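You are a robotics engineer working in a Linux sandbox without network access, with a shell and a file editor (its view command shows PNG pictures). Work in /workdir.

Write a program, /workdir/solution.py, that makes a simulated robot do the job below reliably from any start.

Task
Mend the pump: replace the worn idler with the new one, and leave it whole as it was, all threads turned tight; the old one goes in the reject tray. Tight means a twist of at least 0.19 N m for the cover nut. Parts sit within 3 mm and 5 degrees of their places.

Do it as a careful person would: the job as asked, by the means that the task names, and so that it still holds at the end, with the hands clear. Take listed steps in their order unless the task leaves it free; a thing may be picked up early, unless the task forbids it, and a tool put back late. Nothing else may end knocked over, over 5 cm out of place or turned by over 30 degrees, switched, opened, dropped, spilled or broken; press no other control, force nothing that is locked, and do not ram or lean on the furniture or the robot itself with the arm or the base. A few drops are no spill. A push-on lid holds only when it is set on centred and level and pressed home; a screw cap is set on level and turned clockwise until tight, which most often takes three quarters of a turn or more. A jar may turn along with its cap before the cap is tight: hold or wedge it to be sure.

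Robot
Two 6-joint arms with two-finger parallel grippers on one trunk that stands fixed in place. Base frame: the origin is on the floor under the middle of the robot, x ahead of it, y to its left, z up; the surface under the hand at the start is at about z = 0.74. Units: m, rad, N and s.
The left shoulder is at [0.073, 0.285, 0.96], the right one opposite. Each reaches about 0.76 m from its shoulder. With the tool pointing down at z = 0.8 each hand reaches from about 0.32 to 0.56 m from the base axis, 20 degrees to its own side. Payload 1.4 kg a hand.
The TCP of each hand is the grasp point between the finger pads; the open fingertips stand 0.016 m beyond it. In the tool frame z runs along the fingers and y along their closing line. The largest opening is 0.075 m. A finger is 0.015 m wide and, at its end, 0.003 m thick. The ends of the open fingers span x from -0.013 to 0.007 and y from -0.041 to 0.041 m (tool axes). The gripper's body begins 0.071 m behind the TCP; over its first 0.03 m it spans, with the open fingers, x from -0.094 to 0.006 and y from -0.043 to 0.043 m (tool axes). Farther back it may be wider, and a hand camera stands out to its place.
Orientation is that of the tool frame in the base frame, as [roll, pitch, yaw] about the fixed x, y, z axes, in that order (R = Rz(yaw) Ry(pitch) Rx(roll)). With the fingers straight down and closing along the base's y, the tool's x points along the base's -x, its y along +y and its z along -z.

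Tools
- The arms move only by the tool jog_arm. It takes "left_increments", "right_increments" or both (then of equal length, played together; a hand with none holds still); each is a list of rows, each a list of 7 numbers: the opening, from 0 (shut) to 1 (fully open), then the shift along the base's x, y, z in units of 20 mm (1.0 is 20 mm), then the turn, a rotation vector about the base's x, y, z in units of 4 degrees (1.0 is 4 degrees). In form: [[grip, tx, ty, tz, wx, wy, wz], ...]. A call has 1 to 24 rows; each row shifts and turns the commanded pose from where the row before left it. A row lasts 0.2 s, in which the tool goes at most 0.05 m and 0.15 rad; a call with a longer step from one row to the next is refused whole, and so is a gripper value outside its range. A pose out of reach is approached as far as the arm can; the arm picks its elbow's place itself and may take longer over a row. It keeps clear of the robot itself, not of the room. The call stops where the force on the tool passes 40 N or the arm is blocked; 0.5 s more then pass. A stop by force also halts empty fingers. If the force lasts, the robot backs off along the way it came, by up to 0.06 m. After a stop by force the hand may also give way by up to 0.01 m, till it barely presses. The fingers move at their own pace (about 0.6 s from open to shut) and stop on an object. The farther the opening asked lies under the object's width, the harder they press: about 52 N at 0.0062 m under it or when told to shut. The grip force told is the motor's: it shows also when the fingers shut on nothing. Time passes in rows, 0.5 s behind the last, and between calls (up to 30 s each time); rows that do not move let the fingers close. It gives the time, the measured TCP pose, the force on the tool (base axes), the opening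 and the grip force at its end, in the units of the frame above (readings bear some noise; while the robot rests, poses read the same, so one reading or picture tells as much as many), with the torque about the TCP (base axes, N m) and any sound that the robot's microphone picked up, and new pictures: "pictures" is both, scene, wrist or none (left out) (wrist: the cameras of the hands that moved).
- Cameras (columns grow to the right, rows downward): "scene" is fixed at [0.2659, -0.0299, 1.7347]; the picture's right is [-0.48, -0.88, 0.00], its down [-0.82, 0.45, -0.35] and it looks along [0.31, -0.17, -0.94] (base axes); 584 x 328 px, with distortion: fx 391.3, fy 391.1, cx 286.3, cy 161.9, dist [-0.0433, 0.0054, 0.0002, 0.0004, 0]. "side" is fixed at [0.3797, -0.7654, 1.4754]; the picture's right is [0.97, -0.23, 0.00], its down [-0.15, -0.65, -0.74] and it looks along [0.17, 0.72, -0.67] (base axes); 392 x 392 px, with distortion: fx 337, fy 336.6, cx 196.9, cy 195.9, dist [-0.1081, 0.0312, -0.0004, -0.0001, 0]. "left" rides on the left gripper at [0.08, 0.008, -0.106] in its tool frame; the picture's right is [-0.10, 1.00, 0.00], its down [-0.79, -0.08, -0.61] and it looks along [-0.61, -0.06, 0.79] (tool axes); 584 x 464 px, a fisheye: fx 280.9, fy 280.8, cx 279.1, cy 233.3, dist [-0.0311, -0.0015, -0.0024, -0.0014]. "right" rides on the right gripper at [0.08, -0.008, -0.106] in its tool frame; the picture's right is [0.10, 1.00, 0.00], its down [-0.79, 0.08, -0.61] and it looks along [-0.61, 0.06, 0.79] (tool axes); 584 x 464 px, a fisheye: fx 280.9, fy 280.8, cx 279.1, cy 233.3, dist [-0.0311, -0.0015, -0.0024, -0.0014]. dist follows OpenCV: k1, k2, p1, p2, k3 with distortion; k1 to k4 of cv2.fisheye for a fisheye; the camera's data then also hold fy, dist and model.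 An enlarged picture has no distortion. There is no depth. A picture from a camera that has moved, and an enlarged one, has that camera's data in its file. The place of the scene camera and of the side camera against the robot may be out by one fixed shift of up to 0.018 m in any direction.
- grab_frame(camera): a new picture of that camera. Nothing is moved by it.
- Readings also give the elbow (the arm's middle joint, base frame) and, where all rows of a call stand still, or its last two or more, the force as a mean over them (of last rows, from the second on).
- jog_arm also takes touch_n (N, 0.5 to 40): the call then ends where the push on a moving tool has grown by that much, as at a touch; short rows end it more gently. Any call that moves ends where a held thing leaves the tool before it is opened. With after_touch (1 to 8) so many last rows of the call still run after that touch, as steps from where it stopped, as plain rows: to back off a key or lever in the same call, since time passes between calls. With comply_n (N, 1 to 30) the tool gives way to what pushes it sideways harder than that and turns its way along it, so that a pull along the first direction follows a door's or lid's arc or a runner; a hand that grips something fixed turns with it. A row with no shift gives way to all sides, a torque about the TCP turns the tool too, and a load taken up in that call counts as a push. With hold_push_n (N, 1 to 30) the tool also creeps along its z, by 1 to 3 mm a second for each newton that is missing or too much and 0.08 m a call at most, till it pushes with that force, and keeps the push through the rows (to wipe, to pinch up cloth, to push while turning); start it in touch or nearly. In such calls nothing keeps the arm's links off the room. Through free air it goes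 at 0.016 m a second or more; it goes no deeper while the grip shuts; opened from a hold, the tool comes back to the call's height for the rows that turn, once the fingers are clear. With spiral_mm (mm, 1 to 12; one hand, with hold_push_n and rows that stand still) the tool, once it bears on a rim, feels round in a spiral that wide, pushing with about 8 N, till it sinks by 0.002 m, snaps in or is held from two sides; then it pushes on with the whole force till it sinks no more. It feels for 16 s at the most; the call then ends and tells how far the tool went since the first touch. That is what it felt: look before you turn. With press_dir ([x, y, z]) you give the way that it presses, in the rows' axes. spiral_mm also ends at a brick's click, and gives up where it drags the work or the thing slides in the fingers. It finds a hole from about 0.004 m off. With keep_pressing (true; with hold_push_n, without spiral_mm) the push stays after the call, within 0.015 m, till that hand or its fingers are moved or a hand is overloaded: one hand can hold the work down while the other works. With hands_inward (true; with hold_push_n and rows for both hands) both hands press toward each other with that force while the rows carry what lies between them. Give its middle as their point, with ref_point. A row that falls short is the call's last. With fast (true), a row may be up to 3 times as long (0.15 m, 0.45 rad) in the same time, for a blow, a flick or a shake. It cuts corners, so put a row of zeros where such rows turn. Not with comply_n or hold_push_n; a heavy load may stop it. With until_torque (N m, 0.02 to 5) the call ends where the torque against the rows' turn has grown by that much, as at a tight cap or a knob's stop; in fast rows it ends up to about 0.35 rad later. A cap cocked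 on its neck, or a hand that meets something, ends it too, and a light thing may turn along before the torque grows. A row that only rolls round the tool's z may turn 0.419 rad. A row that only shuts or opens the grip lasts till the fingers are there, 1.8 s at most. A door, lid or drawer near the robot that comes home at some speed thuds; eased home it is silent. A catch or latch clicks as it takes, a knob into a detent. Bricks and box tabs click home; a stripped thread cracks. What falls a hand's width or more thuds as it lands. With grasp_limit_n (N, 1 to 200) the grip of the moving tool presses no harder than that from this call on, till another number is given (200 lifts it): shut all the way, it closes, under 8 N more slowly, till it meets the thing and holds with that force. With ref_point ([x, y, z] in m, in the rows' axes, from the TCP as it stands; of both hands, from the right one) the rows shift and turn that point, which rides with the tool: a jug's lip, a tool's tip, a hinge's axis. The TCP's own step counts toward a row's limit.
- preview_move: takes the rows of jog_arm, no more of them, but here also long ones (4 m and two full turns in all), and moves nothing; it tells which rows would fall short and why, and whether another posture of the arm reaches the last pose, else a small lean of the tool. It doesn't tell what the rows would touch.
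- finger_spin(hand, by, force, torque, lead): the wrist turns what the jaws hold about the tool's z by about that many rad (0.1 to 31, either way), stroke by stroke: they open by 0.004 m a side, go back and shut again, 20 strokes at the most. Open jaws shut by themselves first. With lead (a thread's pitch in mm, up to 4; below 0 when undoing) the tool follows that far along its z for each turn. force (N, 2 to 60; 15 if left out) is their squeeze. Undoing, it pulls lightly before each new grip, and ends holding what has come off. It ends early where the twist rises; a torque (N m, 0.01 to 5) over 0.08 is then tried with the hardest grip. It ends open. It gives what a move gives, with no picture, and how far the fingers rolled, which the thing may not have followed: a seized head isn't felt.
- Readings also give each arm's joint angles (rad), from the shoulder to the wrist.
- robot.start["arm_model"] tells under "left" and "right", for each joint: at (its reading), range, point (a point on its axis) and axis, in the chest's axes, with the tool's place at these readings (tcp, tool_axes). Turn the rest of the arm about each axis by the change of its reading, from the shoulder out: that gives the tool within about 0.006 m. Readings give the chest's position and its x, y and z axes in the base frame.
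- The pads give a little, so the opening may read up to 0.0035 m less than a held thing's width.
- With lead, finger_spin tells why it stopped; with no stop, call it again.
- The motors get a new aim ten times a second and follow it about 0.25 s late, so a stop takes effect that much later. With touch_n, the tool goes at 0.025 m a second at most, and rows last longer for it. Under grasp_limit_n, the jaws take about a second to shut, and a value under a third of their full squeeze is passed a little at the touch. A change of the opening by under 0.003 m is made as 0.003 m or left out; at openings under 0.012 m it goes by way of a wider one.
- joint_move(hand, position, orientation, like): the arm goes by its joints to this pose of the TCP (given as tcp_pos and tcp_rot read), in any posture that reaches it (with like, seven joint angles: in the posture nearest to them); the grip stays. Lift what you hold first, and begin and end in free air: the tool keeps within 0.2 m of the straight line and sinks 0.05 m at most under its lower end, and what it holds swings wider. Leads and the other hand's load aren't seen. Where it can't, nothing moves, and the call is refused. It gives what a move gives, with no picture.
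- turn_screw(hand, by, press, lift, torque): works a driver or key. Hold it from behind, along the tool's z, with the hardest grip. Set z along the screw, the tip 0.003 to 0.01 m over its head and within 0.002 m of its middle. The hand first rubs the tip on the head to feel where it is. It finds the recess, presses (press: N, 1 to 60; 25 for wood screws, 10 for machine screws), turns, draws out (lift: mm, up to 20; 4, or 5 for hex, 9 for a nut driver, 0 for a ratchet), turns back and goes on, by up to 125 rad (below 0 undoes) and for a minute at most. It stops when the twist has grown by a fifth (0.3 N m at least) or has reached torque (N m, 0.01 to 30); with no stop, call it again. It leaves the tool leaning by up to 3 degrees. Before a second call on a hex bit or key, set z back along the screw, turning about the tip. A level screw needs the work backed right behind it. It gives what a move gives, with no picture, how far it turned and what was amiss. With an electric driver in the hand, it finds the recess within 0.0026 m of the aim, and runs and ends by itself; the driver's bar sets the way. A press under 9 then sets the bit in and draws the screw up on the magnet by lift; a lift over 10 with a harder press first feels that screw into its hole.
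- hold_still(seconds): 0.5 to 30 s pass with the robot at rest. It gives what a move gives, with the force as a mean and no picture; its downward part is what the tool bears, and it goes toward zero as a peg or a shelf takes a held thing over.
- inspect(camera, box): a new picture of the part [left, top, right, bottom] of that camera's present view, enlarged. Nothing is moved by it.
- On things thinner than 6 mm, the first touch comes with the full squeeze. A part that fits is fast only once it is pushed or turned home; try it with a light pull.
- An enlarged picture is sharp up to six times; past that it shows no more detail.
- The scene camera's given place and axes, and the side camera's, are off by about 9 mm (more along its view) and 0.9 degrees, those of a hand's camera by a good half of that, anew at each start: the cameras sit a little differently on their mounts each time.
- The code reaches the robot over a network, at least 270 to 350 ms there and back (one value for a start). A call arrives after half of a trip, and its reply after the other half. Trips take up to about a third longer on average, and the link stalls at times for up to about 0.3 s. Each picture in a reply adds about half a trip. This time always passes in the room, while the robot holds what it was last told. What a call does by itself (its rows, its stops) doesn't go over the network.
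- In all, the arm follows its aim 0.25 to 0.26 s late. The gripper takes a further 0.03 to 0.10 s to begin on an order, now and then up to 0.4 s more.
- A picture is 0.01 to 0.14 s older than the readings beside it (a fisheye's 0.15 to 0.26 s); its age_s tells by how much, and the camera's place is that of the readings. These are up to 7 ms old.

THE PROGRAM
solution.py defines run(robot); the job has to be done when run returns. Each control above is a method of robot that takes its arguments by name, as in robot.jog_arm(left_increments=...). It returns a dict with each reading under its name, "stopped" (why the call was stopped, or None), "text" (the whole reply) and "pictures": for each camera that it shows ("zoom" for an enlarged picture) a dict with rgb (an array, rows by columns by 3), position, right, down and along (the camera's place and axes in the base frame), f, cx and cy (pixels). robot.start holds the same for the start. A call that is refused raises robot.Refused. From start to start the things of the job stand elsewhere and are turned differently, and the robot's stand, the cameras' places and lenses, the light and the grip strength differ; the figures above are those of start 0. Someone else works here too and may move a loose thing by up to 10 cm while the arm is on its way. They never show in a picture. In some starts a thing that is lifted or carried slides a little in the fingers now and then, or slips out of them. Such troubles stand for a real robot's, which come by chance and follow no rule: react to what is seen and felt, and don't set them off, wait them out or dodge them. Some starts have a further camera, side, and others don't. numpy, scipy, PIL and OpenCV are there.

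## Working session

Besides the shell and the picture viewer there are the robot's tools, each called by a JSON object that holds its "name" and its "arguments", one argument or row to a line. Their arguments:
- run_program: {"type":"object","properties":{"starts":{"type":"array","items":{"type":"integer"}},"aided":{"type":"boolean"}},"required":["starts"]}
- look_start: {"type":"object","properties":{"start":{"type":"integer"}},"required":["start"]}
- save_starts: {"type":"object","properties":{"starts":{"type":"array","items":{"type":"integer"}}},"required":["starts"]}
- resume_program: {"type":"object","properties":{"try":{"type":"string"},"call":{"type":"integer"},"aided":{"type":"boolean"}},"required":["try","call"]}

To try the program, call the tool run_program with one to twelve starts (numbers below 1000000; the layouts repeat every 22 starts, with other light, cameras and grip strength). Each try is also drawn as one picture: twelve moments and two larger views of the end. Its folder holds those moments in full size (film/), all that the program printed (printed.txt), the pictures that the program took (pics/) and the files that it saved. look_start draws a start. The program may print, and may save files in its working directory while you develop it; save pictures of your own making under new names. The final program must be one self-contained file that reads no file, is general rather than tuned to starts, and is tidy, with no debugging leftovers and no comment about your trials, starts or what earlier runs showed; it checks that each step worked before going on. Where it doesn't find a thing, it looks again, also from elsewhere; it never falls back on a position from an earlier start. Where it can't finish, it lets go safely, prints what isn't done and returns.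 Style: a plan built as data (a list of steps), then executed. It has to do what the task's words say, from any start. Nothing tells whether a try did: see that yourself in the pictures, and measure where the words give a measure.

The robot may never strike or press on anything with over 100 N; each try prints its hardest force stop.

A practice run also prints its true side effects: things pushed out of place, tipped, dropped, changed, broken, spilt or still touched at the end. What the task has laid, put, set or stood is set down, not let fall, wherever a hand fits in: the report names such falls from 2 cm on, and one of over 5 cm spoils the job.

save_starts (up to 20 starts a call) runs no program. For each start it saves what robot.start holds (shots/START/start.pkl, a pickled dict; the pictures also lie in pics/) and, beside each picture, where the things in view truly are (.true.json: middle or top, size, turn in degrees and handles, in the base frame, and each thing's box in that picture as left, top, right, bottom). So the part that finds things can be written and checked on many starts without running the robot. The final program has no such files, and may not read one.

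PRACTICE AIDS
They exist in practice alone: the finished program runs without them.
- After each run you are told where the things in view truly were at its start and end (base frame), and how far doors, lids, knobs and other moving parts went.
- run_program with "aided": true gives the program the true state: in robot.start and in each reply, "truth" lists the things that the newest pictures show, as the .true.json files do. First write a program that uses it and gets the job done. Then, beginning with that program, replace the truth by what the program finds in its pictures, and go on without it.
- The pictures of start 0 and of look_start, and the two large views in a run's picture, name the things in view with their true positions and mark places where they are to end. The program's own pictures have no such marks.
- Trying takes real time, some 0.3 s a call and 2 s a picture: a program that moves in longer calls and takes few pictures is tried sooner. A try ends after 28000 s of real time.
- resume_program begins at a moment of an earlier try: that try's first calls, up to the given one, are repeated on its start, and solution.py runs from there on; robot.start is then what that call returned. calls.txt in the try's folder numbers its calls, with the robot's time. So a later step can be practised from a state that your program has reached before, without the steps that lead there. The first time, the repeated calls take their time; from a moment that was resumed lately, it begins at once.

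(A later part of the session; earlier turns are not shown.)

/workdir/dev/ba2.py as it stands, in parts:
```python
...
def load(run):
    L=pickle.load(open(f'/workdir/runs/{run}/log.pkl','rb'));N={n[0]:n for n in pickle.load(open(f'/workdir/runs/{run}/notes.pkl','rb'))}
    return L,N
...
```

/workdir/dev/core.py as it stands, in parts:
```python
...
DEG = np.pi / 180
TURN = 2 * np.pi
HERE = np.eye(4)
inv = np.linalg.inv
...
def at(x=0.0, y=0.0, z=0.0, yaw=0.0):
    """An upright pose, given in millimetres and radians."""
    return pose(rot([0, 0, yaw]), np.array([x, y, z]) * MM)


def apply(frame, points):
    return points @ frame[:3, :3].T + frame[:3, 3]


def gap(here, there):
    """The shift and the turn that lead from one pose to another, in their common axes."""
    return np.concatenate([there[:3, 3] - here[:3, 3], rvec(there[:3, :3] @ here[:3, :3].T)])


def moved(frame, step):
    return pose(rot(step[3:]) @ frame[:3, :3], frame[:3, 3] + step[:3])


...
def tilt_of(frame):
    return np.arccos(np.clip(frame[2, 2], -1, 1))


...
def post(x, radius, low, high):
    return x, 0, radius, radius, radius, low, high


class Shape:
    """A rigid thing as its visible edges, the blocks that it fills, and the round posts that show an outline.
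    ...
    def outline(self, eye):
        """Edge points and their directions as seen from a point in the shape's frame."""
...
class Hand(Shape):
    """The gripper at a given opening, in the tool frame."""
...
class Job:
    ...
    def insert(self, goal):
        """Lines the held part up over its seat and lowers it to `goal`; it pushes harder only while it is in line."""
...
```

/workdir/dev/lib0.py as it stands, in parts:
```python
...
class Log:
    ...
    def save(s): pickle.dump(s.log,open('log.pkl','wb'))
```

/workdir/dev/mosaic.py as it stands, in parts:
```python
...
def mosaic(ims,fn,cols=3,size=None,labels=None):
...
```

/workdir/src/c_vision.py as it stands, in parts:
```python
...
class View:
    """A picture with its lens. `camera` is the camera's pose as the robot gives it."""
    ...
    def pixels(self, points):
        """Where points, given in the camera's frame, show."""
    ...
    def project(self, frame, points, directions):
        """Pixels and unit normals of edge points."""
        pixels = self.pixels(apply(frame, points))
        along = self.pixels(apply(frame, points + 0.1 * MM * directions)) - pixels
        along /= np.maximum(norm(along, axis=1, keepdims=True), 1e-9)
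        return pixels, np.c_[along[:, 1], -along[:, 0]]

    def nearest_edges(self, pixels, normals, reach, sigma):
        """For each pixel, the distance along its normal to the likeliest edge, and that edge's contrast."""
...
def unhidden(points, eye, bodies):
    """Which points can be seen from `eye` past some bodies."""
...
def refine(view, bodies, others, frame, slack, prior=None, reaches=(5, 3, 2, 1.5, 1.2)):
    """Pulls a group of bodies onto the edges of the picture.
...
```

```bash
cd /workdir && cat dev/harness.py dev/build.py dev/show.py dev/ba3.py dev/pr.sh dev/ed.py; ls dev runs
```

```text
KEY_WORDS=('Looking','Trying','ASTRAY','TRUTH','FINISHED','Error','Trouble:','Astray:','Refused','draw_tight','crack','Not done','NOTE')
import io,pickle,traceback,time,os,sys,glob,functools
np.set_printoptions(precision=2,suppress=True,linewidth=220)
STOP_AFTER=99; EXPERIMENT=None
def fmt(T): return f"{T[:3,3]*1000} r{rvec(T)/DEG}" if T[2,2]>0 else f"{T[:3,3]*1000} yaw{yaw_of(T)/DEG:.1f} lean{180-tilt_of(T)/DEG:.1f}"
def fg(g): return f"{g[:3]*1000} r{g[3:]/DEG}"
def short(r): return f"t{r.get('time_s')} F{r.get('right_force')} M{r.get('right_moment')} w{r.get('right_gripper_width')} g{r.get('right_gripper_force')} "+' | '.join(l for l in r['text'].split('\n') if not l.startswith(('time_s','left_','right_','chest','right joints allow','truth')))[:330]
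class Log:
    def __init__(s,robot): s.r=robot; s.start=robot.start; s.Refused=robot.Refused; s.n=0; s.t=0; s.pics={}; s.log=[]
    def __getattr__(s,n):
        def f(**k):
            r=getattr(s.r,n)(**k); s.n+=1; s.t=r.get('time_s',s.t)
            s.log.append((s.n,n,k,{a:b for a,b in r.items() if a!='pictures'}))
            if n in('inspect','grab_frame'):
                p=dict(list(r['pictures'].values())[0]); p['rgb']=cv2.imencode('.jpg',p['rgb'],[cv2.IMWRITE_JPEG_QUALITY,97])[1]; s.pics[s.n]=[p,None]
            else:
                o={a:b for a,b in k.items() if 'increments' not in a}
                if o or r['stopped'] or 'heard' in r['text'] or 'sound' in r['text']: say(f"#{s.n} {o} {short(r)}")
            return r
        return f
DEPTH=[0]
def say(*a): print('  '*DEPTH[0]+' '.join(map(str,a)))
def snapshot(job): return dict(parts={n:(p.place,p.seated) for n,p in job.parts.items()},held=job.held and job.held.name,in_hand=job.in_hand,tool=job.arm.tool,mount=job.arm.mount,width=job.arm.width)
def show(v):
    if isinstance(v,Part): return v.name
    if isinstance(v,np.ndarray) and v.shape==(4,4): return fmt(v)
    if isinstance(v,(float,np.floating)): return f'{v:.4f}'
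    if isinstance(v,tuple): return '('+','.join(map(show,v))+')'
    if isinstance(v,(list,View)) or callable(v): return '.'
    return str(v)
def traced(name,enter=True):
    f=getattr(Job,name)
    @functools.wraps(f)
    def g(job,*a,**k):
        head=f"{name}({', '.join(map(show,a))})"
        if enter: say(f"> {head} #{job.robot.n} t{job.robot.t}"); DEPTH[0]+=1
        MATCHES.clear(); before=job.arm.tool
        try: r=f(job,*a,**k)
        finally:
            if enter: DEPTH[0]-=1
            if job.robot.n in job.robot.pics: job.robot.pics[job.robot.n][1]=snapshot(job)
        if name=='see': say(f"see #{job.robot.n} {' '.join(MATCHES)} jump {fg(gap(before,job.arm.tool))}"+(f" carried {fmt(job.carried())} hand {job.in_hand[:3,3]*1000}" if job.held else f" tool {fmt(job.arm.tool)}"))
        elif name=='examine': say(f"examine #{job.robot.n} {a[0].name} {r} {' '.join(MATCHES)} guess {a[1][:3,3]*1000} -> {fmt(a[0].place) if r else ''}")
        elif r is not None or not enter: say(f"= {head} -> {show(r)}")
        return r
    setattr(Job,name,g)
MATCHES=[]
_follow=follow
def follow(*a,**k):
    m=_follow(*a,**k); MATCHES.append(f'{m.support:.2f}/{m.count}'); return m
for n in 'take lift set_down insert regrip comes_off overlook find steer'.split(): traced(n)
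for n in 'see examine gauge choose_grip choose_goal stroke twist draw_tight'.split(): traced(n,False)
def save_state(job,index):
    a=job.arm
    st=dict(index=index,n=job.robot.n,arm={k:v for k,v in a.__dict__.items() if k not in('robot','chain','lens','reply')},chain=a.chain.__dict__,lens={**a.lens.__dict__,'blurred':{}},bench=(job.bench.bare,job.bench.strange),
            parts={n:(p.place,p.seated,p.seat) for n,p in job.parts.items()},held=job.held and job.held.name,in_hand=job.in_hand,extra={k:v for k,v in job.__dict__.items() if k not in('robot','arm','bench','parts','held','in_hand')})
    pickle.dump(st,open(f'state_{job.robot.n}.pkl','wb'))
def load_state(robot,path):
    st=pickle.load(open(path,'rb')); now=robot.start
    robot.start=pickle.load(open('/workdir/shots/0/start.pkl','rb')); job=Job(robot); robot.start=now
    job.arm.__dict__.update(st['arm']); job.arm.chain.__dict__.update(st['chain']); job.arm.lens.__dict__.update(st['lens']); job.bench.bare,job.bench.strange=st['bench']
    for n,(a,b,c) in st['parts'].items(): p=job.parts[n]; p.place,p.seated,p.seat=a,b,c
    job.held=st['held'] and job.parts[st['held']]; job.in_hand=st['in_hand']; job.__dict__.update(st['extra']); robot.n=st['n']
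    return job,st['index']
RESUME=None; INDEX=[0]
_find=Job.find
def find(job,part,*a):
    save_state(job,INDEX[0]); say('ASTRAY',part.name,'state',job.robot.n)
    try: return _find(job,part,*a)
    finally: say('TRUTH',[(t['name'],t['centre'],t.get('tilt')) for r in job.robot.log[-6:] for t in r[3].get('truth',[]) if part.name.split()[-1] in t['name']][-2:])
Job.find=find
def run(robot):
    REAL=sys.stdout; sys.stdout=BUF=io.StringIO()
    robot=Log(robot); t0=time.process_time()
    job,first=load_state(robot,'/workdir/runs/'+RESUME) if RESUME else (Job(robot),0)
    try:
        if EXPERIMENT: EXPERIMENT(job)
        else:
            for index,step in list(enumerate(PLAN))[first:STOP_AFTER]:
                say(f'===== {index} {step[0].__name__} {step[1:]} #{robot.n} t{robot.t} cpu{time.process_time()-t0:.0f}')
                INDEX[0]=index; job.carry_out(*step); save_state(job,index+1)
                if step[0].__name__=='read_drive': say('drive',fmt(job.parts['driving gear'].place))
                if index in(1,2,3): say('errors',job.arm.errors[:6]/DEG,job.arm.errors[6:]*1000,'pump',fmt(job.arm.pump()),'mount',fg(gap(MOUNT,job.arm.mount)))
            say(f'FINISHED #{robot.n} t{robot.t} cpu{time.process_time()-t0:.0f}')
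    except Exception: traceback.print_exc(file=sys.stdout)
    out=sys.stdout=REAL; open('log.txt','w').write(BUF.getvalue()); print('\n'.join(l.strip()[:170] for l in BUF.getvalue().split('\n') if any(w in l for w in KEY_WORDS)))
    pickle.dump(robot.pics,open('pics.pkl','wb')); pickle.dump(robot.log,open('log.pkl','wb'))
import sys,glob
src=''.join(open(f).read() for f in sorted(glob.glob('/workdir/src/*.py')))
open('/workdir/dev/core.py','w').write(src)
if len(sys.argv)>1:
    src+='\n'+open('/workdir/dev/harness.py').read()+'\n'+''.join(open('/workdir/dev/'+a).read() if a.endswith('.py') else a+'\n' for a in sys.argv[1:])
open('/workdir/solution.py','w').write(src.rstrip()+'\n')
"""show.py RUN cols size [-raw] ids..  (no ids: list)"""
import sys,pickle
sys.path.insert(0,'/workdir/dev')
from mosaic import *
from core import *
SH={'housing':BASE,'driving gear':DRIVE,'tray':TRAY,'pulley':PULLEY,'first nut':NUT,'second nut':NUT,'cover':COVER,'worn idler':IDLER,'new idler':IDLER}
def load(run):
    P=pickle.load(open(f'/workdir/runs/{run}/pics.pkl','rb'))
    for p in P.values(): p[0]['rgb']=cv2.imdecode(p[0]['rgb'],1)
    return P
def overlay(p,s):
    v=View(p);im=v.rgb.copy()
    if s is None: return im
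    C=inv(s['tool']@s['mount'])
    B=[(SH[n],C@pl) for n,(pl,_) in s['parts'].items() if pl is not None]
    H=[(Hand(s['width']),inv(s['mount']))]+([(SH[s['held']],inv(s['mount'])@s['in_hand'])] if s['held'] else [])
    for bs,os,col in((B,H,(0,255,255)),(H,B,(255,0,255))):
        if bs:
            pts,_=in_sight(v,bs,os)
            for x,y in v.pixels(pts): im[int(round(y)),int(round(x))]=col
    return im
if __name__=='__main__':
    P=load(sys.argv[1]);a=sys.argv[4:];raw='-raw' in a;ids=[int(x) for x in a if x!='-raw']
    if not ids: print(list(P))
    else: mosaic([P[i][0]['rgb'] if raw else overlay(*P[i]) for i in ids],'/workdir/dev/m1.png',int(sys.argv[2]),int(sys.argv[3]),ids)
import sys,time; sys.path.insert(0,'/workdir/dev')
from show import *
np.set_printoptions(precision=2,suppress=True,linewidth=200)
names='r_top r_bore_top z_up z_low r_under z_under r_boss r_face z_ch r_bore_bot r_head'.split()
p=np.array([12.3,4.95,20.3,11.7,12.3,11,8,7.5,0.5,4.9,13.])
def make(p):
    def rg(r,z,n): a=np.arange(n)*TURN/n; return np.c_[r*np.cos(a),r*np.sin(a),np.full(n,z),-np.sin(a),np.cos(a),0*a]
    return Shape([rg(p[0],21,70),rg(p[1],21,36),rg(p[10],p[2],50),rg(p[10],p[3],50),rg(p[4],p[5],70),rg(p[7],0,50),rg(p[6],p[8],40),rg(p[9],0,36)],
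        [post(0,12.2,11.1,20.95),post(0,7.4,0.05,11.2)],[post(0,p[10],11.8,20.2),post(0,p[6],0.6,11.2)],period=0)
S=make(p); V=[]
ori=[rot([0,0,a*DEG])@rot([0,t*DEG,0]) for t in (0,22,45,68,90,112,135,158,180) for a in (range(0,360,20) if t%180 else [0])]
cases=[('017_start12',(130,136,142,151)),('017_start1',(305,331)),('013_start8',(300,308,323,327)),('017_start13',(503,511,519)),('017_start3',(611,))]
for run in ('017_start4','017_start5','017_start10','017_start15'):
    import re; ids=[int(x) for x in re.findall(r'examine #(\d+) \w+ nut True',open(f'/workdir/runs/{run}/log.txt').read())]; cases.append((run,ids[::4]))
for run,ids in cases[:4]+cases[5:]:
    P=load(run)
    for i in ids:
        pic,s=P[i]; v=View(pic); C=s['tool']@s['mount']; t0=time.time()
        others=[(Hand(s['width']),inv(s['mount']))]
        if s['held']: starts=[inv(s['mount'])@s['in_hand']]
        else:
            d=C[:3,:3]@np.r_[(v.size/2-v.centre)/v.focal,1]; c=C[:3,3]+d*((0.012+0.012*(run=='017_start1')-C[2,3])/d[2])
            frames=[inv(C)@pose(R,c)@at(z=-10.5) for R in ori]
            cell=max(2,round(v.focal[0]*MM/norm(c-C[:3,3])))
            starts=sweep(v,[(S,HERE)],[],frames,200,cell,8)
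        t1=time.time()
        ms=[refine(v,[(S,HERE)],others,f,[.01,.01,.01,.3,.3,1e-4],reaches=(10,7,5,3,2,1.5,1.2)) for f in starts]
        m=max(ms,key=lambda m:m.count); W=C@m.frame
        print(run,i,f'{t1-t0:.1f}s {time.time()-t1:.1f}s',[(int(x.count),round(float(x.support),2)) for x in ms[:5]],'tilt %.0f'%(tilt_of(W)/DEG),apply(W,np.array([0,0,.0105]))*1000)
        V.append([v,others,m.frame,C,f'{run[4:]} {i}'])
pickle.dump(V,open('/workdir/dev/nutviews.pkl','wb'))
ims=[]
for v,o,F,C,l in V:
    c=v.pixels(apply(F,np.array([[0,0,.0105]])))[0]; sc=v.focal[0]/F[2,3]*0.019
    M=np.array([[150/sc,0,150-c[0]*150/sc],[0,150/sc,150-c[1]*150/sc]]); im=cv2.warpAffine(v.rgb,M,(300,300),flags=cv2.INTER_CUBIC)
    for q in v.pixels(in_sight(v,[(S,F)],o)[0])@M[:,:2].T+M[:,2]: im[int(q[1])%300,int(q[0])%300]=(0,255,255)
    ims.append(im)
mosaic(ims[:20],'/workdir/dev/m1.png',5,300,[x[4] for x in V])
#!/bin/bash
# pr.sh RUN from to : print steps compactly
sed -n "/===== $2 /,/===== ${3:-99} /p" /workdir/runs/$1/log.txt | sed -e 's/(right hand): the force on the tool changed by as much as was asked.*/TOUCH/' -e 's/stops so far: [0-9]*, the hardest at [0-9]* N//' -e 's/  */ /2g' | cut -c1-${W:-200} | grep -v '^ *> regrip\|^    ~\|^  File\|^ *\^'
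class Ed:
    def __init__(s,f): s.f='/workdir/src/'+f; s.s=open(s.f).read()
    def __enter__(s): return s
    def __call__(s,a,b):
        assert s.s.count(a)==1,(s.s.count(a),a); s.s=s.s.replace(a,b)
    def method(s,name,text):
        import re
        m=re.search(r'^(    @staticmethod\n)?    def '+name+r'\(.*?(?=^    def |^    @|^    # ----|^\S|\Z)',s.s,re.S|re.M); assert m,name
        tail=m.group(0)[len(m.group(0).rstrip('\n')):]
        s.s=s.s[:m.start()]+(text.strip('\n')+tail if text else '')+s.s[m.end():]
    def __exit__(s,t,*a):
        if t is None: open(s.f,'w').write(s.s)
dev:
__pycache__
ba.py
ba2.py
ba3.py
bmap.py
build.py
core.py
e1.py
e2.py
e3.py
e4.py
e5.py
ed.py
fit0.py
harness.py
lay.py
lib0.py
m1.png
m2.png
mosaic.py
nutviews.pkl
open_C.pkl
p1.py
pr.sh
show.py
t1.py
t10.py
t11.py
t12.py
t13.py
t14.py
t15.py
t16.py
t2.py
t3.py
t4.py
t5.py
t6.py
t7.py
t8.py
t9.py
x0.py

runs:
003_start2
004_start0
005_start0
006_start0
007_start3
007_start7
007_start9
008_start0
009_start0
010_start0
010_start8
011_start0
011_start2
011_start6
011_start8
012_start0
013_start0
013_start2
013_start8
013_start9
014_start2
015_start2
016_start2
017_start1
017_start10
017_start11
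017_start12
017_start13
017_start14
017_start15
017_start16
017_start3
017_start4
017_start5
017_start7
```

```bash
cd /workdir && cat dev/ba2.py; cat dev/mosaic.py; nproc; free -g; python3 - <<'E'
import pickle
L=pickle.load(open('/workdir/runs/017_start12/log.pkl','rb'))
for n,name,k,r in L[-3:]:
    print(n,name,r.get('truth'))
E
```

```text
import sys,pickle;sys.path.insert(0,'/workdir/dev')
from core import *
from mosaic import mosaic
np.set_printoptions(precision=2,suppress=True,linewidth=200)
def load(run):
    L=pickle.load(open(f'/workdir/runs/{run}/log.pkl','rb'));N={n[0]:n for n in pickle.load(open(f'/workdir/runs/{run}/notes.pkl','rb'))}
    return L,N
def vis(v,C,bodies,others):
    """all model points (group frame) + visibility mask"""
    P=[];D=[]
    for sh,pl in bodies:
        p,d=sh.outline(inv(C@pl)[:3,3]);P.append(apply(pl,p));D.append(d@pl[:3,:3].T)
    P=np.vstack(P);D=np.vstack(D);Q=apply(C,P);u=v.pixels(Q);ok=((u>3)&(u<v.size-4)).all(1)
    rays=(Q[:,None]*(1-RAY_STEPS[:,None]/norm(Q,axis=1)[:,None,None])).reshape(-1,3);h=np.zeros(len(rays),bool)
    for sh,f in [(s,C@p) for s,p in bodies]+others: h|=sh.holds(apply(inv(f),rays),-.25*MM)
    return P,D,ok&~h.reshape(-1,len(RAY_STEPS)).any(1)
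def bundle(model,par,free,groups,reaches=(6,4,3,2,2,1.5,1.5,1.2)):
    """groups: dict(C,views,others); model(par,group)->bodies"""
    for reach in reaches:
        n=len(free);H=np.eye(n)*.3;b=np.zeros(n);st=[]
        for g in groups:
            C=g['C'];B=model(par,g);Js=[];Ks=[];O=[];W=[]
            alt=[]
            for k in free:
                P=[];
                for sh,pl in model({**par,k:par[k]+.002},g): P.append(apply(pl,sh.outline(inv(C@pl)[:3,3])[0]))
                alt.append(np.vstack(P))
            for v in g['views']:
                P,D,ok=vis(v,C,B,g['others'])
                if ok.sum()<5: continue
                u,nn=v.project(C,P[ok],D[ok]);off,c=v.nearest_edges(u,nn,reach,1.6 if reach>2 else 1.)
                Js.append(np.stack([((v.pixels(apply(C@moved(np.eye(4),1e-5*e),P[ok]))-u)*nn).sum(1)/1e-5 for e in np.eye(6)],1))
                Ks.append(np.stack([((v.pixels(apply(C,a[ok]))-u)*nn).sum(1)/.002 if a.shape==P.shape else np.zeros(ok.sum()) for a in alt],1))
                O.append(off);W.append(c/(c+8)/(1+(off/(.4*reach))**2))
            J,K,off,w=np.vstack(Js),np.vstack(Ks),np.concatenate(O),np.concatenate(W)
            A=inv(J.T@(J*w[:,None])+np.diag(g.get('stiff',[1e-3]*6)));Bm=J.T@(K*w[:,None]);r=J.T@(w*off)
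            H+=K.T@(K*w[:,None])-Bm.T@A@Bm;b+=K.T@(w*off)-Bm.T@A@r;st.append((A,Bm,r));g['off']=off
        d=np.linalg.solve(H,b)
        for k,x in zip(free,d): par[k]+=x
        for g,(A,Bm,r) in zip(groups,st): g['C']=g['C']@moved(np.eye(4),A@(r-Bm@d))
    print(' '.join(f'{k}={par[k]:.2f}({s:.2f})' for k,s in zip(free,np.sqrt(np.diag(inv(H))))))
    print('med',[round(float(np.median(abs(g['off']))),2) for g in groups])
def draw(v,C,bodies,others,k=2):
    P,D,ok=vis(v,C,bodies,others);im=cv2.resize(v.rgb,None,fx=k,fy=k,interpolation=cv2.INTER_CUBIC)
    for x,y in (v.pixels(apply(C,P[ok]))+.5)*k-.5: cv2.circle(im,(int(x*16),int(y*16)),20,(255,0,255),-1,cv2.LINE_AA,4)
    return im
def shift(e,x): e=e.copy();e[:,0]+=x;return e
def cavity(r,z): 
    e=np.vstack([ring(18,r,z,1.5*r/22),ring(-18,r,z,1.5*r/22)]);a=np.vstack([ring(18,22,z),ring(-18,22,z)]);n=len(e)//2
    return e[np.r_[a[:n,0]>1,a[n:,0]<-1]]
def rng(x,r,z,n=40): return ring(x,r,z,2*np.pi*r/n)
def teeth(prof,z):
    out=[]
    for k in range(12):
        R=rot([0,0,k*np.pi/6]);pts=[(a,-b) for a,b in prof]+[(a,b) for a,b in prof[::-1]]
        for seg in (pts[:len(prof)],pts[len(prof):],[pts[-1],(R[:2,:2]*0+rot([0,0,np.pi/6])[:2,:2])@pts[0]]):
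            e=line(seg,z,step=100);e=np.c_[e[:,:3]@R.T,e[:,3:]@R.T];out.append(e)
    return np.vstack(out)
import sys,pickle,numpy as np,cv2
def mosaic(ims,fn,cols=3,size=None,labels=None):
    if size: ims=[cv2.resize(i,None,fx=size/max(i.shape[:2]),fy=size/max(i.shape[:2]),interpolation=cv2.INTER_AREA) for i in ims]
    h=max(i.shape[0] for i in ims); w=max(i.shape[1] for i in ims)
    rows=(len(ims)+cols-1)//cols
    W=np.zeros((rows*h,cols*w,3),np.uint8)
    for k,i in enumerate(ims):
        y,x=k//cols*h,k%cols*w
        W[y:y+i.shape[0],x:x+i.shape[1]]=i
        if labels is not None: cv2.putText(W,str(labels[k]),(x+4,y+16),0,0.5,(0,255,255),1)
    cv2.imwrite(fn,W[...,::-1])
2
               total        used        free      shared  buff/cache   available
Mem:               3           0           3           0           0           3
Swap:              0           0           0
222 inspect [{'name': 'driving gear', 'centre': [0.52, -0.182, 0.801], 'size': [0.042, 0.042, 0.075], 'yaw': -90.0, 'tilt': 0, 'foot_top_z': [0.764, 0.839]}, {'name': 'idler', 'centre': [0.511, -0.377, 0.76], 'size': [0.042, 0.042, 0.04], 'yaw': 40.0, 'tilt': 0, 'foot_top_z': [0.74, 0.78]}, {'name': 'pump cover', 'centre': [0.52, -0.2, 0.792], 'size': [0.144, 0.058, 0.021], 'yaw': -90.0, 'tilt': 0, 'foot_top_z': [0.782, 0.803]}, {'name': 'pump pulley', 'centre': [0.376, -0.207, 0.748], 'size': [0.052, 0.052, 0.016], 'yaw': -90.0, 'tilt': 0, 'foot_top_z': [0.74, 0.756]}, {'name': 'cover nut', 'centre': [0.52, -0.142, 0.806], 'size': [0.026, 0.026, 0.021], 'yaw': -90.0, 'tilt': 0, 'foot_top_z': [0.796, 0.817]}, {'name': 'cover nut', 'centre': [0.388, -0.297, 0.752], 'size': [0.026, 0.026, 0.021], 'yaw': 19.0, 'tilt': 68, 'foot_top_z': [0.731, 0.772]}, {'name': 'worn idler', 'centre': [0.521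, -0.219, 0.784], 'size': [0.042, 0.039, 0.04], 'yaw': 75.0, 'tilt': 0, 'foot_top_z': [0.764, 0.804]}, {'name': 'pump scrap', 'top': [0.545, 0.07, 0.744], 'size': [0.124, 0.094], 'yaw': -87.0}, {'name': 'reject tray', 'centre': [0.545, 0.07, 0.754], 'size': [0.13, 0.1, 0.028], 'yaw': -87.0, 'tilt': 0, 'foot_top_z': [0.74, 0.768]}, {'name': 'rubber mallet', 'centre': [0.705, 0.13, 0.769], 'size': [0.319, 0.101, 0.058], 'yaw': -86.0, 'tilt': 0, 'foot_top_z': [0.74, 0.798], 'handles': [[0.698, 0.23, 0.755]]}]
223 grab_frame [{'name': 'driving gear', 'centre': [0.52, -0.182, 0.801], 'size': [0.042, 0.042, 0.075], 'yaw': -90.0, 'tilt': 0, 'foot_top_z': [0.764, 0.839]}, {'name': 'idler', 'centre': [0.511, -0.377, 0.76], 'size': [0.042, 0.042, 0.04], 'yaw': 40.0, 'tilt': 0, 'foot_top_z': [0.74, 0.78]}, {'name': 'pump cover', 'centre': [0.52, -0.2, 0.792], 'size': [0.144, 0.058, 0.021], 'yaw': -90.0, 'tilt': 0, 'foot_top_z': [0.782, 0.803]}, {'name': 'pump pulley', 'centre': [0.376, -0.207, 0.748], 'size': [0.052, 0.052, 0.016], 'yaw': -90.0, 'tilt': 0, 'foot_top_z': [0.74, 0.756]}, {'name': 'cover nut', 'centre': [0.52, -0.142, 0.806], 'size': [0.026, 0.026, 0.021], 'yaw': -90.0, 'tilt': 0, 'foot_top_z': [0.796, 0.817]}, {'name': 'cover nut', 'centre': [0.388, -0.297, 0.752], 'size': [0.026, 0.026, 0.021], 'yaw': 19.0, 'tilt': 68, 'foot_top_z': [0.731, 0.772]}, {'name': 'worn idler', 'centre': [0.521, -0.219, 0.784], 'size': [0.042, 0.039, 0.04], 'yaw': 75.0, 'tilt': 0, 'foot_top_z': [0.764, 0.804]}, {'name': 'pump scrap', 'top': [0.545, 0.07, 0.744], 'size': [0.124, 0.094], 'yaw': -87.0}, {'name': 'reject tray', 'centre': [0.545, 0.07, 0.754], 'size': [0.13, 0.1, 0.028], 'yaw': -87.0, 'tilt': 0, 'foot_top_z': [0.74, 0.768]}, {'name': 'rubber mallet', 'centre': [0.705, 0.13, 0.769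], 'size': [0.319, 0.101, 0.058], 'yaw': -86.0, 'tilt': 0, 'foot_top_z': [0.74, 0.798], 'handles': [[0.698, 0.23, 0.755]]}]
224 inspect [{'name': 'driving gear', 'centre': [0.52, -0.182, 0.801], 'size': [0.042, 0.042, 0.075], 'yaw': -90.0, 'tilt': 0, 'foot_top_z': [0.764, 0.839]}, {'name': 'idler', 'centre': [0.511, -0.377, 0.76], 'size': [0.042, 0.042, 0.04], 'yaw': 40.0, 'tilt': 0, 'foot_top_z': [0.74, 0.78]}, {'name': 'pump cover', 'centre': [0.52, -0.2, 0.792], 'size': [0.144, 0.058, 0.021], 'yaw': -90.0, 'tilt': 0, 'foot_top_z': [0.782, 0.803]}, {'name': 'pump pulley', 'centre': [0.376, -0.207, 0.748], 'size': [0.052, 0.052, 0.016], 'yaw': -90.0, 'tilt': 0, 'foot_top_z': [0.74, 0.756]}, {'name': 'cover nut', 'centre': [0.52, -0.142, 0.806], 'size': [0.026, 0.026, 0.021], 'yaw': -90.0, 'tilt': 0, 'foot_top_z': [0.796, 0.817]}, {'name': 'cover nut', 'centre': [0.388, -0.297, 0.752], 'size': [0.026, 0.026, 0.021], 'yaw': 19.0, 'tilt': 68, 'foot_top_z': [0.731, 0.772]}, {'name': 'worn idler', 'centre': [0.521, -0.219, 0.784], 'size': [0.042, 0.039, 0.04], 'yaw': 75.0, 'tilt': 0, 'foot_top_z': [0.764, 0.804]}, {'name': 'pump scrap', 'top': [0.545, 0.07, 0.744], 'size': [0.124, 0.094], 'yaw': -87.0}, {'name': 'reject tray', 'centre': [0.545, 0.07, 0.754], 'size': [0.13, 0.1, 0.028], 'yaw': -87.0, 'tilt': 0, 'foot_top_z': [0.74, 0.768]}, {'name': 'rubber mallet', 'centre': [0.705, 0.13, 0.769], 'size': [0.319, 0.101, 0.058], 'yaw': -86.0, 'tilt': 0, 'foot_top_z': [0.74, 0.798], 'handles': [[0.698, 0.23, 0.755]]}]
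```

```bash
cd /workdir/dev && cat > ba4.py <<'E'
import sys,time,re; sys.path.insert(0,'/workdir/dev')
from show import *
np.set_printoptions(precision=2,suppress=True,linewidth=200)
names='r_top r_bore_top z_up z_low r_under z_under r_boss r_face z_ch r_bore_bot r_head'.split()
p0=np.array([12.3,4.95,20.3,11.7,12.3,11,8,7.5,0.5,4.9,13.])
def rg(r,z,n): a=np.arange(n)*TURN/n; return np.c_[r*np.cos(a),r*np.sin(a),np.full(n,z),-np.sin(a),np.cos(a),0*a]
def rings(p): return [rg(p[0],21,70),rg(p[1],21,36),rg(p[10],p[2],50),rg(p[10],p[3],50),rg(p[4],p[5],70),rg(p[7],0,50),rg(p[6],p[8],40),rg(p[9],0,36)]
def make(p):
    return Shape(rings(p),[post(0,12.2,11.1,20.95),post(0,7.4,0.05,11.2)],[post(0,p[10],11.8,20.2),post(0,p[6],0.6,11.2)],period=0)
if __name__=='__main__':
    S=make(p0)
    V=[x for x in pickle.load(open('nutviews.pkl','rb')) if x[4].split()[0] in('start12','start1','start8','start13')]
    for run in ('017_start4','017_start5','017_start10','017_start15','017_start16'):
        txt=open(f'/workdir/runs/{run}/log.txt').read(); P=load(run)
        ids=[(int(a),b) for a,b in re.findall(r'examine #(\d+) (\w+ nut) True',txt)]
        for i,name in ids[1::4]:
            pic,s=P[i]; v=View(pic); C=s['tool']@s['mount']
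            if s['parts'][name][0] is None: continue
            others=[(Hand(s['width']),inv(s['mount']))]
            m=refine(v,[(S,HERE)],others,inv(C)@s['parts'][name][0],[.01,.01,.01,.1,.1,1e-4],reaches=(7,5,3,2,1.5,1.2))
            print(run,i,m.support,m.count,tilt_of(C@m.frame)/DEG,(C@m.frame)[:3,3]*1000,v.focal[0])
            V.append([v,others,m.frame,C,f'{run[4:]} {i}'])
    pickle.dump(V,open('nutviews2.pkl','wb'))
    ims=[]
    for v,o,F,C,l in V:
        c=v.pixels(apply(F,np.array([[0,0,.0105]])))[0]; sc=v.focal[0]/F[2,3]*0.019
        M=np.array([[150/sc,0,150-c[0]*150/sc],[0,150/sc,150-c[1]*150/sc]]); im=cv2.warpAffine(v.rgb,M,(300,300),flags=cv2.INTER_CUBIC)
        ims.append(im)
    mosaic(ims[:25],'/workdir/dev/m1.png',5,300,[x[4] for x in V])
E
python3 ba4.py
```

```text
017_start4 300 0.7419354838709677 184 1.1794678254415851 [ 109.95 -120.      0.3 ] 672.5
017_start4 477 0.7661290322580645 190 1.1655842890829424 [ 111.2  -120.29   -1.62] 727.5
017_start5 319 0.8473895582329317 211 1.7398995399039743 [ 108.6  -162.98    1.13] 685.8
017_start5 431 0.782608695652174 198 1.291742844648045 [-111.84 -114.72   -0.18] 692.5
017_start5 491 0.8032128514056225 200 0.8247483526877956 [ 105.8  -162.89   -2.72] 691.3
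017_start10 305 0.8292682926829268 204 0.8214404022705047 [155.73   4.35   0.8 ] 628.1
017_start10 404 0.7905138339920948 200 1.2636099642836731 [  -7.99 -144.76   -1.56] 625.8
017_start10 440 0.7944664031620553 201 1.0108926995355538 [176.48 -46.     0.68] 622.3
017_start15 312 0.8266129032258065 205 1.205566658389401 [152.77   2.16   0.23] 650.8
017_start15 433 0.7598425196850394 193 1.4740196521201847 [  80.06 -132.62   -1.04] 659.6
017_start15 463 0.8346456692913385 212 1.5806239506799014 [152.12   0.74  -0.24] 612.2
017_start16 302 0.7379032258064516 183 1.66166174372015 [  82.55 -133.03   -0.83] 670.2
017_start16 414 0.7568627450980392 193 1.088400177934307 [   7.65 -129.38   -1.37] 674.4
017_start16 447 0.7580645161290323 188 0.08924381136600835 [  80.21 -133.83   -0.79] 745.0
```

View /workdir/dev/m1.png

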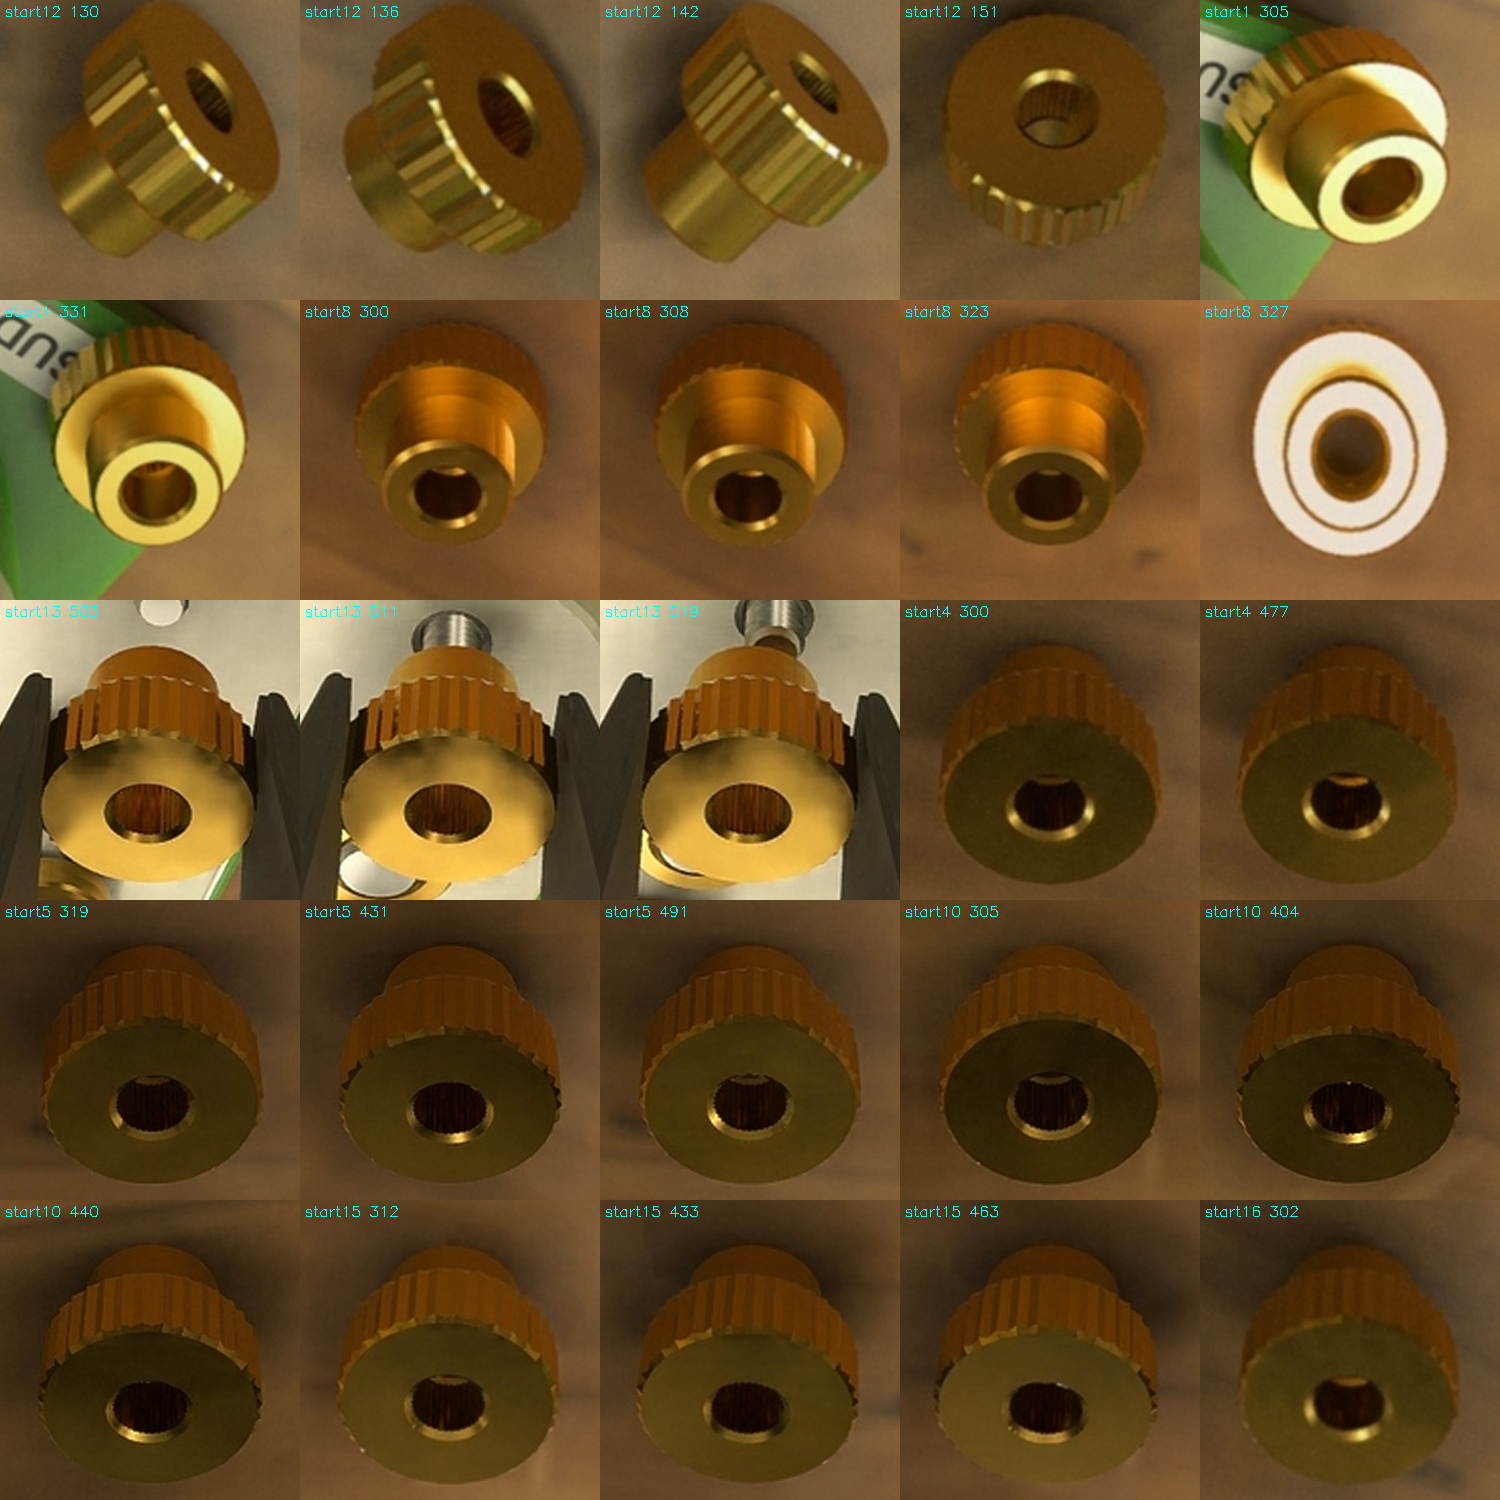

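```bash
cd /workdir/dev && cat > ba5.py <<'E'
from ba4 import *
V=pickle.load(open('nutviews2.pkl','rb'))
G=[dict(v=v,o=o,F=F,fix=False,l=l) for v,o,F,C,l in V]
# seated: first gauge in step 4/6 has turned a bit; use the last gauge of tighten (tight on cover)
for run in ('017_start4','017_start5','017_start10','017_start15','017_start16','017_start14'):
    txt=open(f'/workdir/runs/{run}/log.txt').read(); P=load(run)
    for step,name in((4,'first nut'),(6,'second nut')):
        seg=txt.split(f'===== {step} ')[1].split('=====')[0]; ids=[int(x) for x in re.findall(r'see #(\d+)',seg)][:3]
        for i in ids[1:]:
            pic,s=P[i]; v=View(pic); C=s['tool']@s['mount']
            if s['held']: continue
            B=[(SH[n],inv(C)@pl) for n,(pl,_) in s['parts'].items() if pl is not None and n!=name]+[(Hand(s['width']),inv(s['mount']))]
            G.append(dict(v=v,o=B,F=inv(C)@at(58 if step==4 else -58,0,56),fix=True,l=f'{run} {i}',C=C))
p=p0.copy(); free=list(range(11))
def pts(p,F):
    S=make(p); return S.outline(inv(F)[:3,3])
for reach in (4,3,2,2,1.5,1.5,1.2,1.2):
    n=len(free);H=np.eye(n)*.3;b=np.zeros(n);st=[]; S=make(p)
    for g in G:
        F=g['F']; v=g['v']; P,D=pts(p,F); Q=apply(F,P); u=v.pixels(Q)
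        ok=((u>3)&(u<v.size-4)).all(1)&unhidden(Q,np.zeros(3),[(S,F)]+g['o'])
        u,nn=v.project(F,P[ok],D[ok]); off,c=v.nearest_edges(u,nn,reach,1.6 if reach>2 else 1.)
        J=np.stack([((v.pixels(apply(F@moved(np.eye(4),1e-5*e),P[ok]))-u)*nn).sum(1)/1e-5 for e in np.eye(6)],1)
        K=[]
        for k in free:
            q=p.copy(); q[k]+=.002; a=pts(q,F)[0]
            K.append(((v.pixels(apply(F,a[ok]))-u)*nn).sum(1)/.002 if a.shape==P.shape else np.zeros(ok.sum()))
        K=np.stack(K,1); w=c/(c+8)/(1+(off/(.4*reach))**2)
        stiff=[1e12]*6 if g['fix'] else [1e-3]*5+[1e8]
        A=inv(J.T@(J*w[:,None])+np.diag(stiff));Bm=J.T@(K*w[:,None]);r=J.T@(w*off)
        H+=K.T@(K*w[:,None])-Bm.T@A@Bm;b+=K.T@(w*off)-Bm.T@A@r;st.append((A,Bm,r));g['off']=off;g['c']=c;g['ok']=ok
    d=np.linalg.solve(H,b); p[free]+=d
    for g,(A,Bm,r) in zip(G,st): g['F']=g['F']@moved(np.eye(4),A@(r-Bm@d))
    print(' '.join(f'{names[k]}={p[k]:.2f}' for k in free))
print([round(float(((abs(g['off'])<1)&(g['c']>3)).mean()),2) for g in G])
cuts=np.cumsum([0]+[len(r) for r in rings(p)])
for k in range(9):
    o=[];c=[]
    for g in G:
        idx=np.flatnonzero(g['ok']); m=(idx>=cuts[k])&(idx<(cuts[k+1] if k<8 else 9999)); o+=list(g['off'][m]); c+=list(g['c'][m])
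    o=np.array(o);c=np.array(c); print(k,len(o),((abs(o)<1)&(c>3)).mean().round(2),np.median(c).round(1))
S=make(p)
for g,(v,o,F,C,l) in zip(G,V): W=C@g['F']; print(l,'tilt %.0f'%(tilt_of(W)/DEG),apply(W,np.array([0,0,.0105]))[2]*1000)
for g in G[len(V):]:
    m=refine(g['v'],[(S,HERE)],g['o'],g['F'],[.01,.01,.01,.1,.1,1e-4]); print(g['l'],fg if 0 else '',gap(g['C']@g['F'],g['C']@m.frame)*[1e3,1e3,1e3,57,57,57],round(m.support,2),m.count,g['v'].focal[0])
np.save('nutp.npy',p)
E
python3 ba5.py
```

```text
r_top=12.34 r_bore_top=4.81 z_up=20.35 z_low=11.57 r_under=12.44 z_under=11.03 r_boss=8.11 r_face=7.85 z_ch=0.34 r_bore_bot=4.94 r_head=12.85
r_top=12.34 r_bore_top=4.80 z_up=20.38 z_low=11.53 r_under=12.50 z_under=11.06 r_boss=8.13 r_face=7.96 z_ch=0.23 r_bore_bot=5.00 r_head=12.81
r_top=12.32 r_bore_top=4.87 z_up=20.38 z_low=11.53 r_under=12.54 z_under=11.08 r_boss=8.12 r_face=8.01 z_ch=0.14 r_bore_bot=5.07 r_head=12.80
r_top=12.31 r_bore_top=4.92 z_up=20.38 z_low=11.51 r_under=12.58 z_under=11.10 r_boss=8.11 r_face=8.04 z_ch=0.09 r_bore_bot=5.09 r_head=12.80
r_top=12.31 r_bore_top=4.96 z_up=20.38 z_low=11.50 r_under=12.60 z_under=11.12 r_boss=8.09 r_face=8.05 z_ch=0.06 r_bore_bot=5.10 r_head=12.80
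r_top=12.31 r_bore_top=5.00 z_up=20.38 z_low=11.48 r_under=12.62 z_under=11.13 r_boss=8.09 r_face=8.06 z_ch=0.05 r_bore_bot=5.10 r_head=12.80
r_top=12.30 r_bore_top=5.02 z_up=20.38 z_low=11.47 r_under=12.62 z_under=11.14 r_boss=8.08 r_face=8.06 z_ch=0.04 r_bore_bot=5.11 r_head=12.80
r_top=12.30 r_bore_top=5.03 z_up=20.38 z_low=11.46 r_under=12.63 z_under=11.15 r_boss=8.08 r_face=8.06 z_ch=0.04 r_bore_bot=5.11 r_head=12.79
[0.79, 0.78, 0.77, 0.81, 0.78, 0.76, 0.74, 0.71, 0.8, 0.94, 0.86, 0.91, 0.87, 0.82, 0.84, 0.88, 0.87, 0.87, 0.88, 0.88, 0.9, 0.86, 0.89, 0.86, 0.81, 0.87, 0.82, 0.8, 0.85, 0.9, 0.87, 0.87, 0.89, 0.85, 0.84, 0.88, 0.87, 0.89, 0.9, 0.84, 0.92, 0.91, 0.94, 0.81, 0.8, 0.78, 0.77, 0.81, 0.9, 0.85, 0.86]
0 3233 0.89 16.7
1 1620 0.79 24.5
2 2367 0.81 16.2
3 1404 0.78 12.1
4 1883 0.88 11.7
5 1371 0.91 11.7
6 1094 0.9 11.6
7 216 0.91 37.1
8 568 0.68 16.2
start12 130 tilt 68 11.618334240161142
start12 136 tilt 67 11.56544602362597
start12 142 tilt 68 11.883361439497865
start12 151 tilt 68 13.180316479109075
start1 305 tilt 179 17.609833007643225
start1 331 tilt 179 17.22880038126371
start8 300 tilt 179 5.688121017600521
start8 308 tilt 179 6.025061849184086
start8 323 tilt 178 7.585313401347228
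start8 327 tilt 180 2.700064449917078
start13 503 tilt 1 95.0349042778566
start13 511 tilt 1 76.2004332630939
start13 519 tilt 1 79.78357104256732
start4 300 tilt 0 10.308549562676498
start4 477 tilt 0 8.404880068810888
start5 319 tilt 1 10.98092807857995
start5 431 tilt 0 9.724357293815975
start5 491 tilt 0 7.244437742538488
start10 305 tilt 0 11.013276115035293
start10 404 tilt 0 8.288047283342566
start10 440 tilt 1 10.727269783526248
start15 312 tilt 0 9.902272965940833
start15 433 tilt 1 8.752528744322136
start15 463 tilt 0 9.957198626082493
start16 302 tilt 0 9.057989820857548
start16 414 tilt 0 8.878230674133915
start16 447 tilt 1 9.293695875486554
017_start4 35  [-0.01 -0.18 -0.08 -0.29  0.35  0.  ] 0.81 218 351.6
017_start4 37  [-0.36 -0.33  0.15 -1.2   0.27  0.  ] 0.88 246 215.7
017_start4 124  [-0.3   0.35 -0.62  0.19 -0.57  0.  ] 0.89 240 233.1
017_start4 126  [-0.45  0.43 -0.55  0.27 -0.22  0.  ] 0.86 239 227.5
017_start5 47  [-0.28 -0.08  0.21  0.28  0.39  0.  ] 0.87 235 389.5
017_start5 49  [-0.09 -0.1   0.05  0.09  0.21  0.  ] 0.9 246 332.4
017_start5 133  [ 0.25  0.02  0.33  1.05 -0.42 -0.  ] 0.85 225 341.2
017_start5 135  [ 0.35 -0.38  0.6   0.13 -0.16 -0.  ] 0.85 227 344.2
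017_start10 44  [-0.65 -0.14  0.7  -0.07  0.3  -0.  ] 0.89 240 375.3
017_start10 46  [-0.9  -0.34  0.97 -0.51  0.44 -0.  ] 0.89 238 370.9
017_start10 131  [ 0.05 -0.33  0.22 -0.53 -0.37  0.  ] 0.89 237 231.0
017_start10 133  [-0.06 -0.11  0.06 -0.18 -0.39  0.  ] 0.88 237 228.5
017_start15 36  [-0.2   0.07  0.2   0.6   0.1   0.  ] 0.84 222 397.8
017_start15 38  [-0.1   0.06  0.14  0.66 -0.01  0.  ] 0.89 241 338.6
017_start15 126  [-0.    0.05 -0.27 -0.03 -0.88 -0.  ] 0.92 242 236.7
017_start15 128  [-0.22  0.17 -0.43 -0.1  -0.44  0.  ] 0.92 242 235.1
017_start16 37  [-0.2  -0.08  0.21  0.11  0.42 -0.  ] 0.81 219 395.8
017_start16 39  [ 0.45  0.07 -0.55  0.27  0.64  0.  ] 0.8 217 385.9
017_start16 133  [-1.4   1.75 -2.06  2.05  0.71  0.  ] 0.76 173 234.1
017_start16 135  [-1.24  2.09 -2.42  2.02 -1.47  0.  ] 0.79 179 232.1
017_start14 39  [-0.29  0.12  0.14  0.87  0.62  0.  ] 0.8 215 367.6
017_start14 41  [-0.08  0.03  0.1   0.55  0.04  0.  ] 0.88 244 313.6
017_start14 133  [ 0.18 -0.06 -0.09 -0.42 -0.9  -0.  ] 0.84 227 230.5
017_start14 135  [ 0.05  0.32 -0.43  0.7  -1.21  0.  ] 0.85 229 230.0
```

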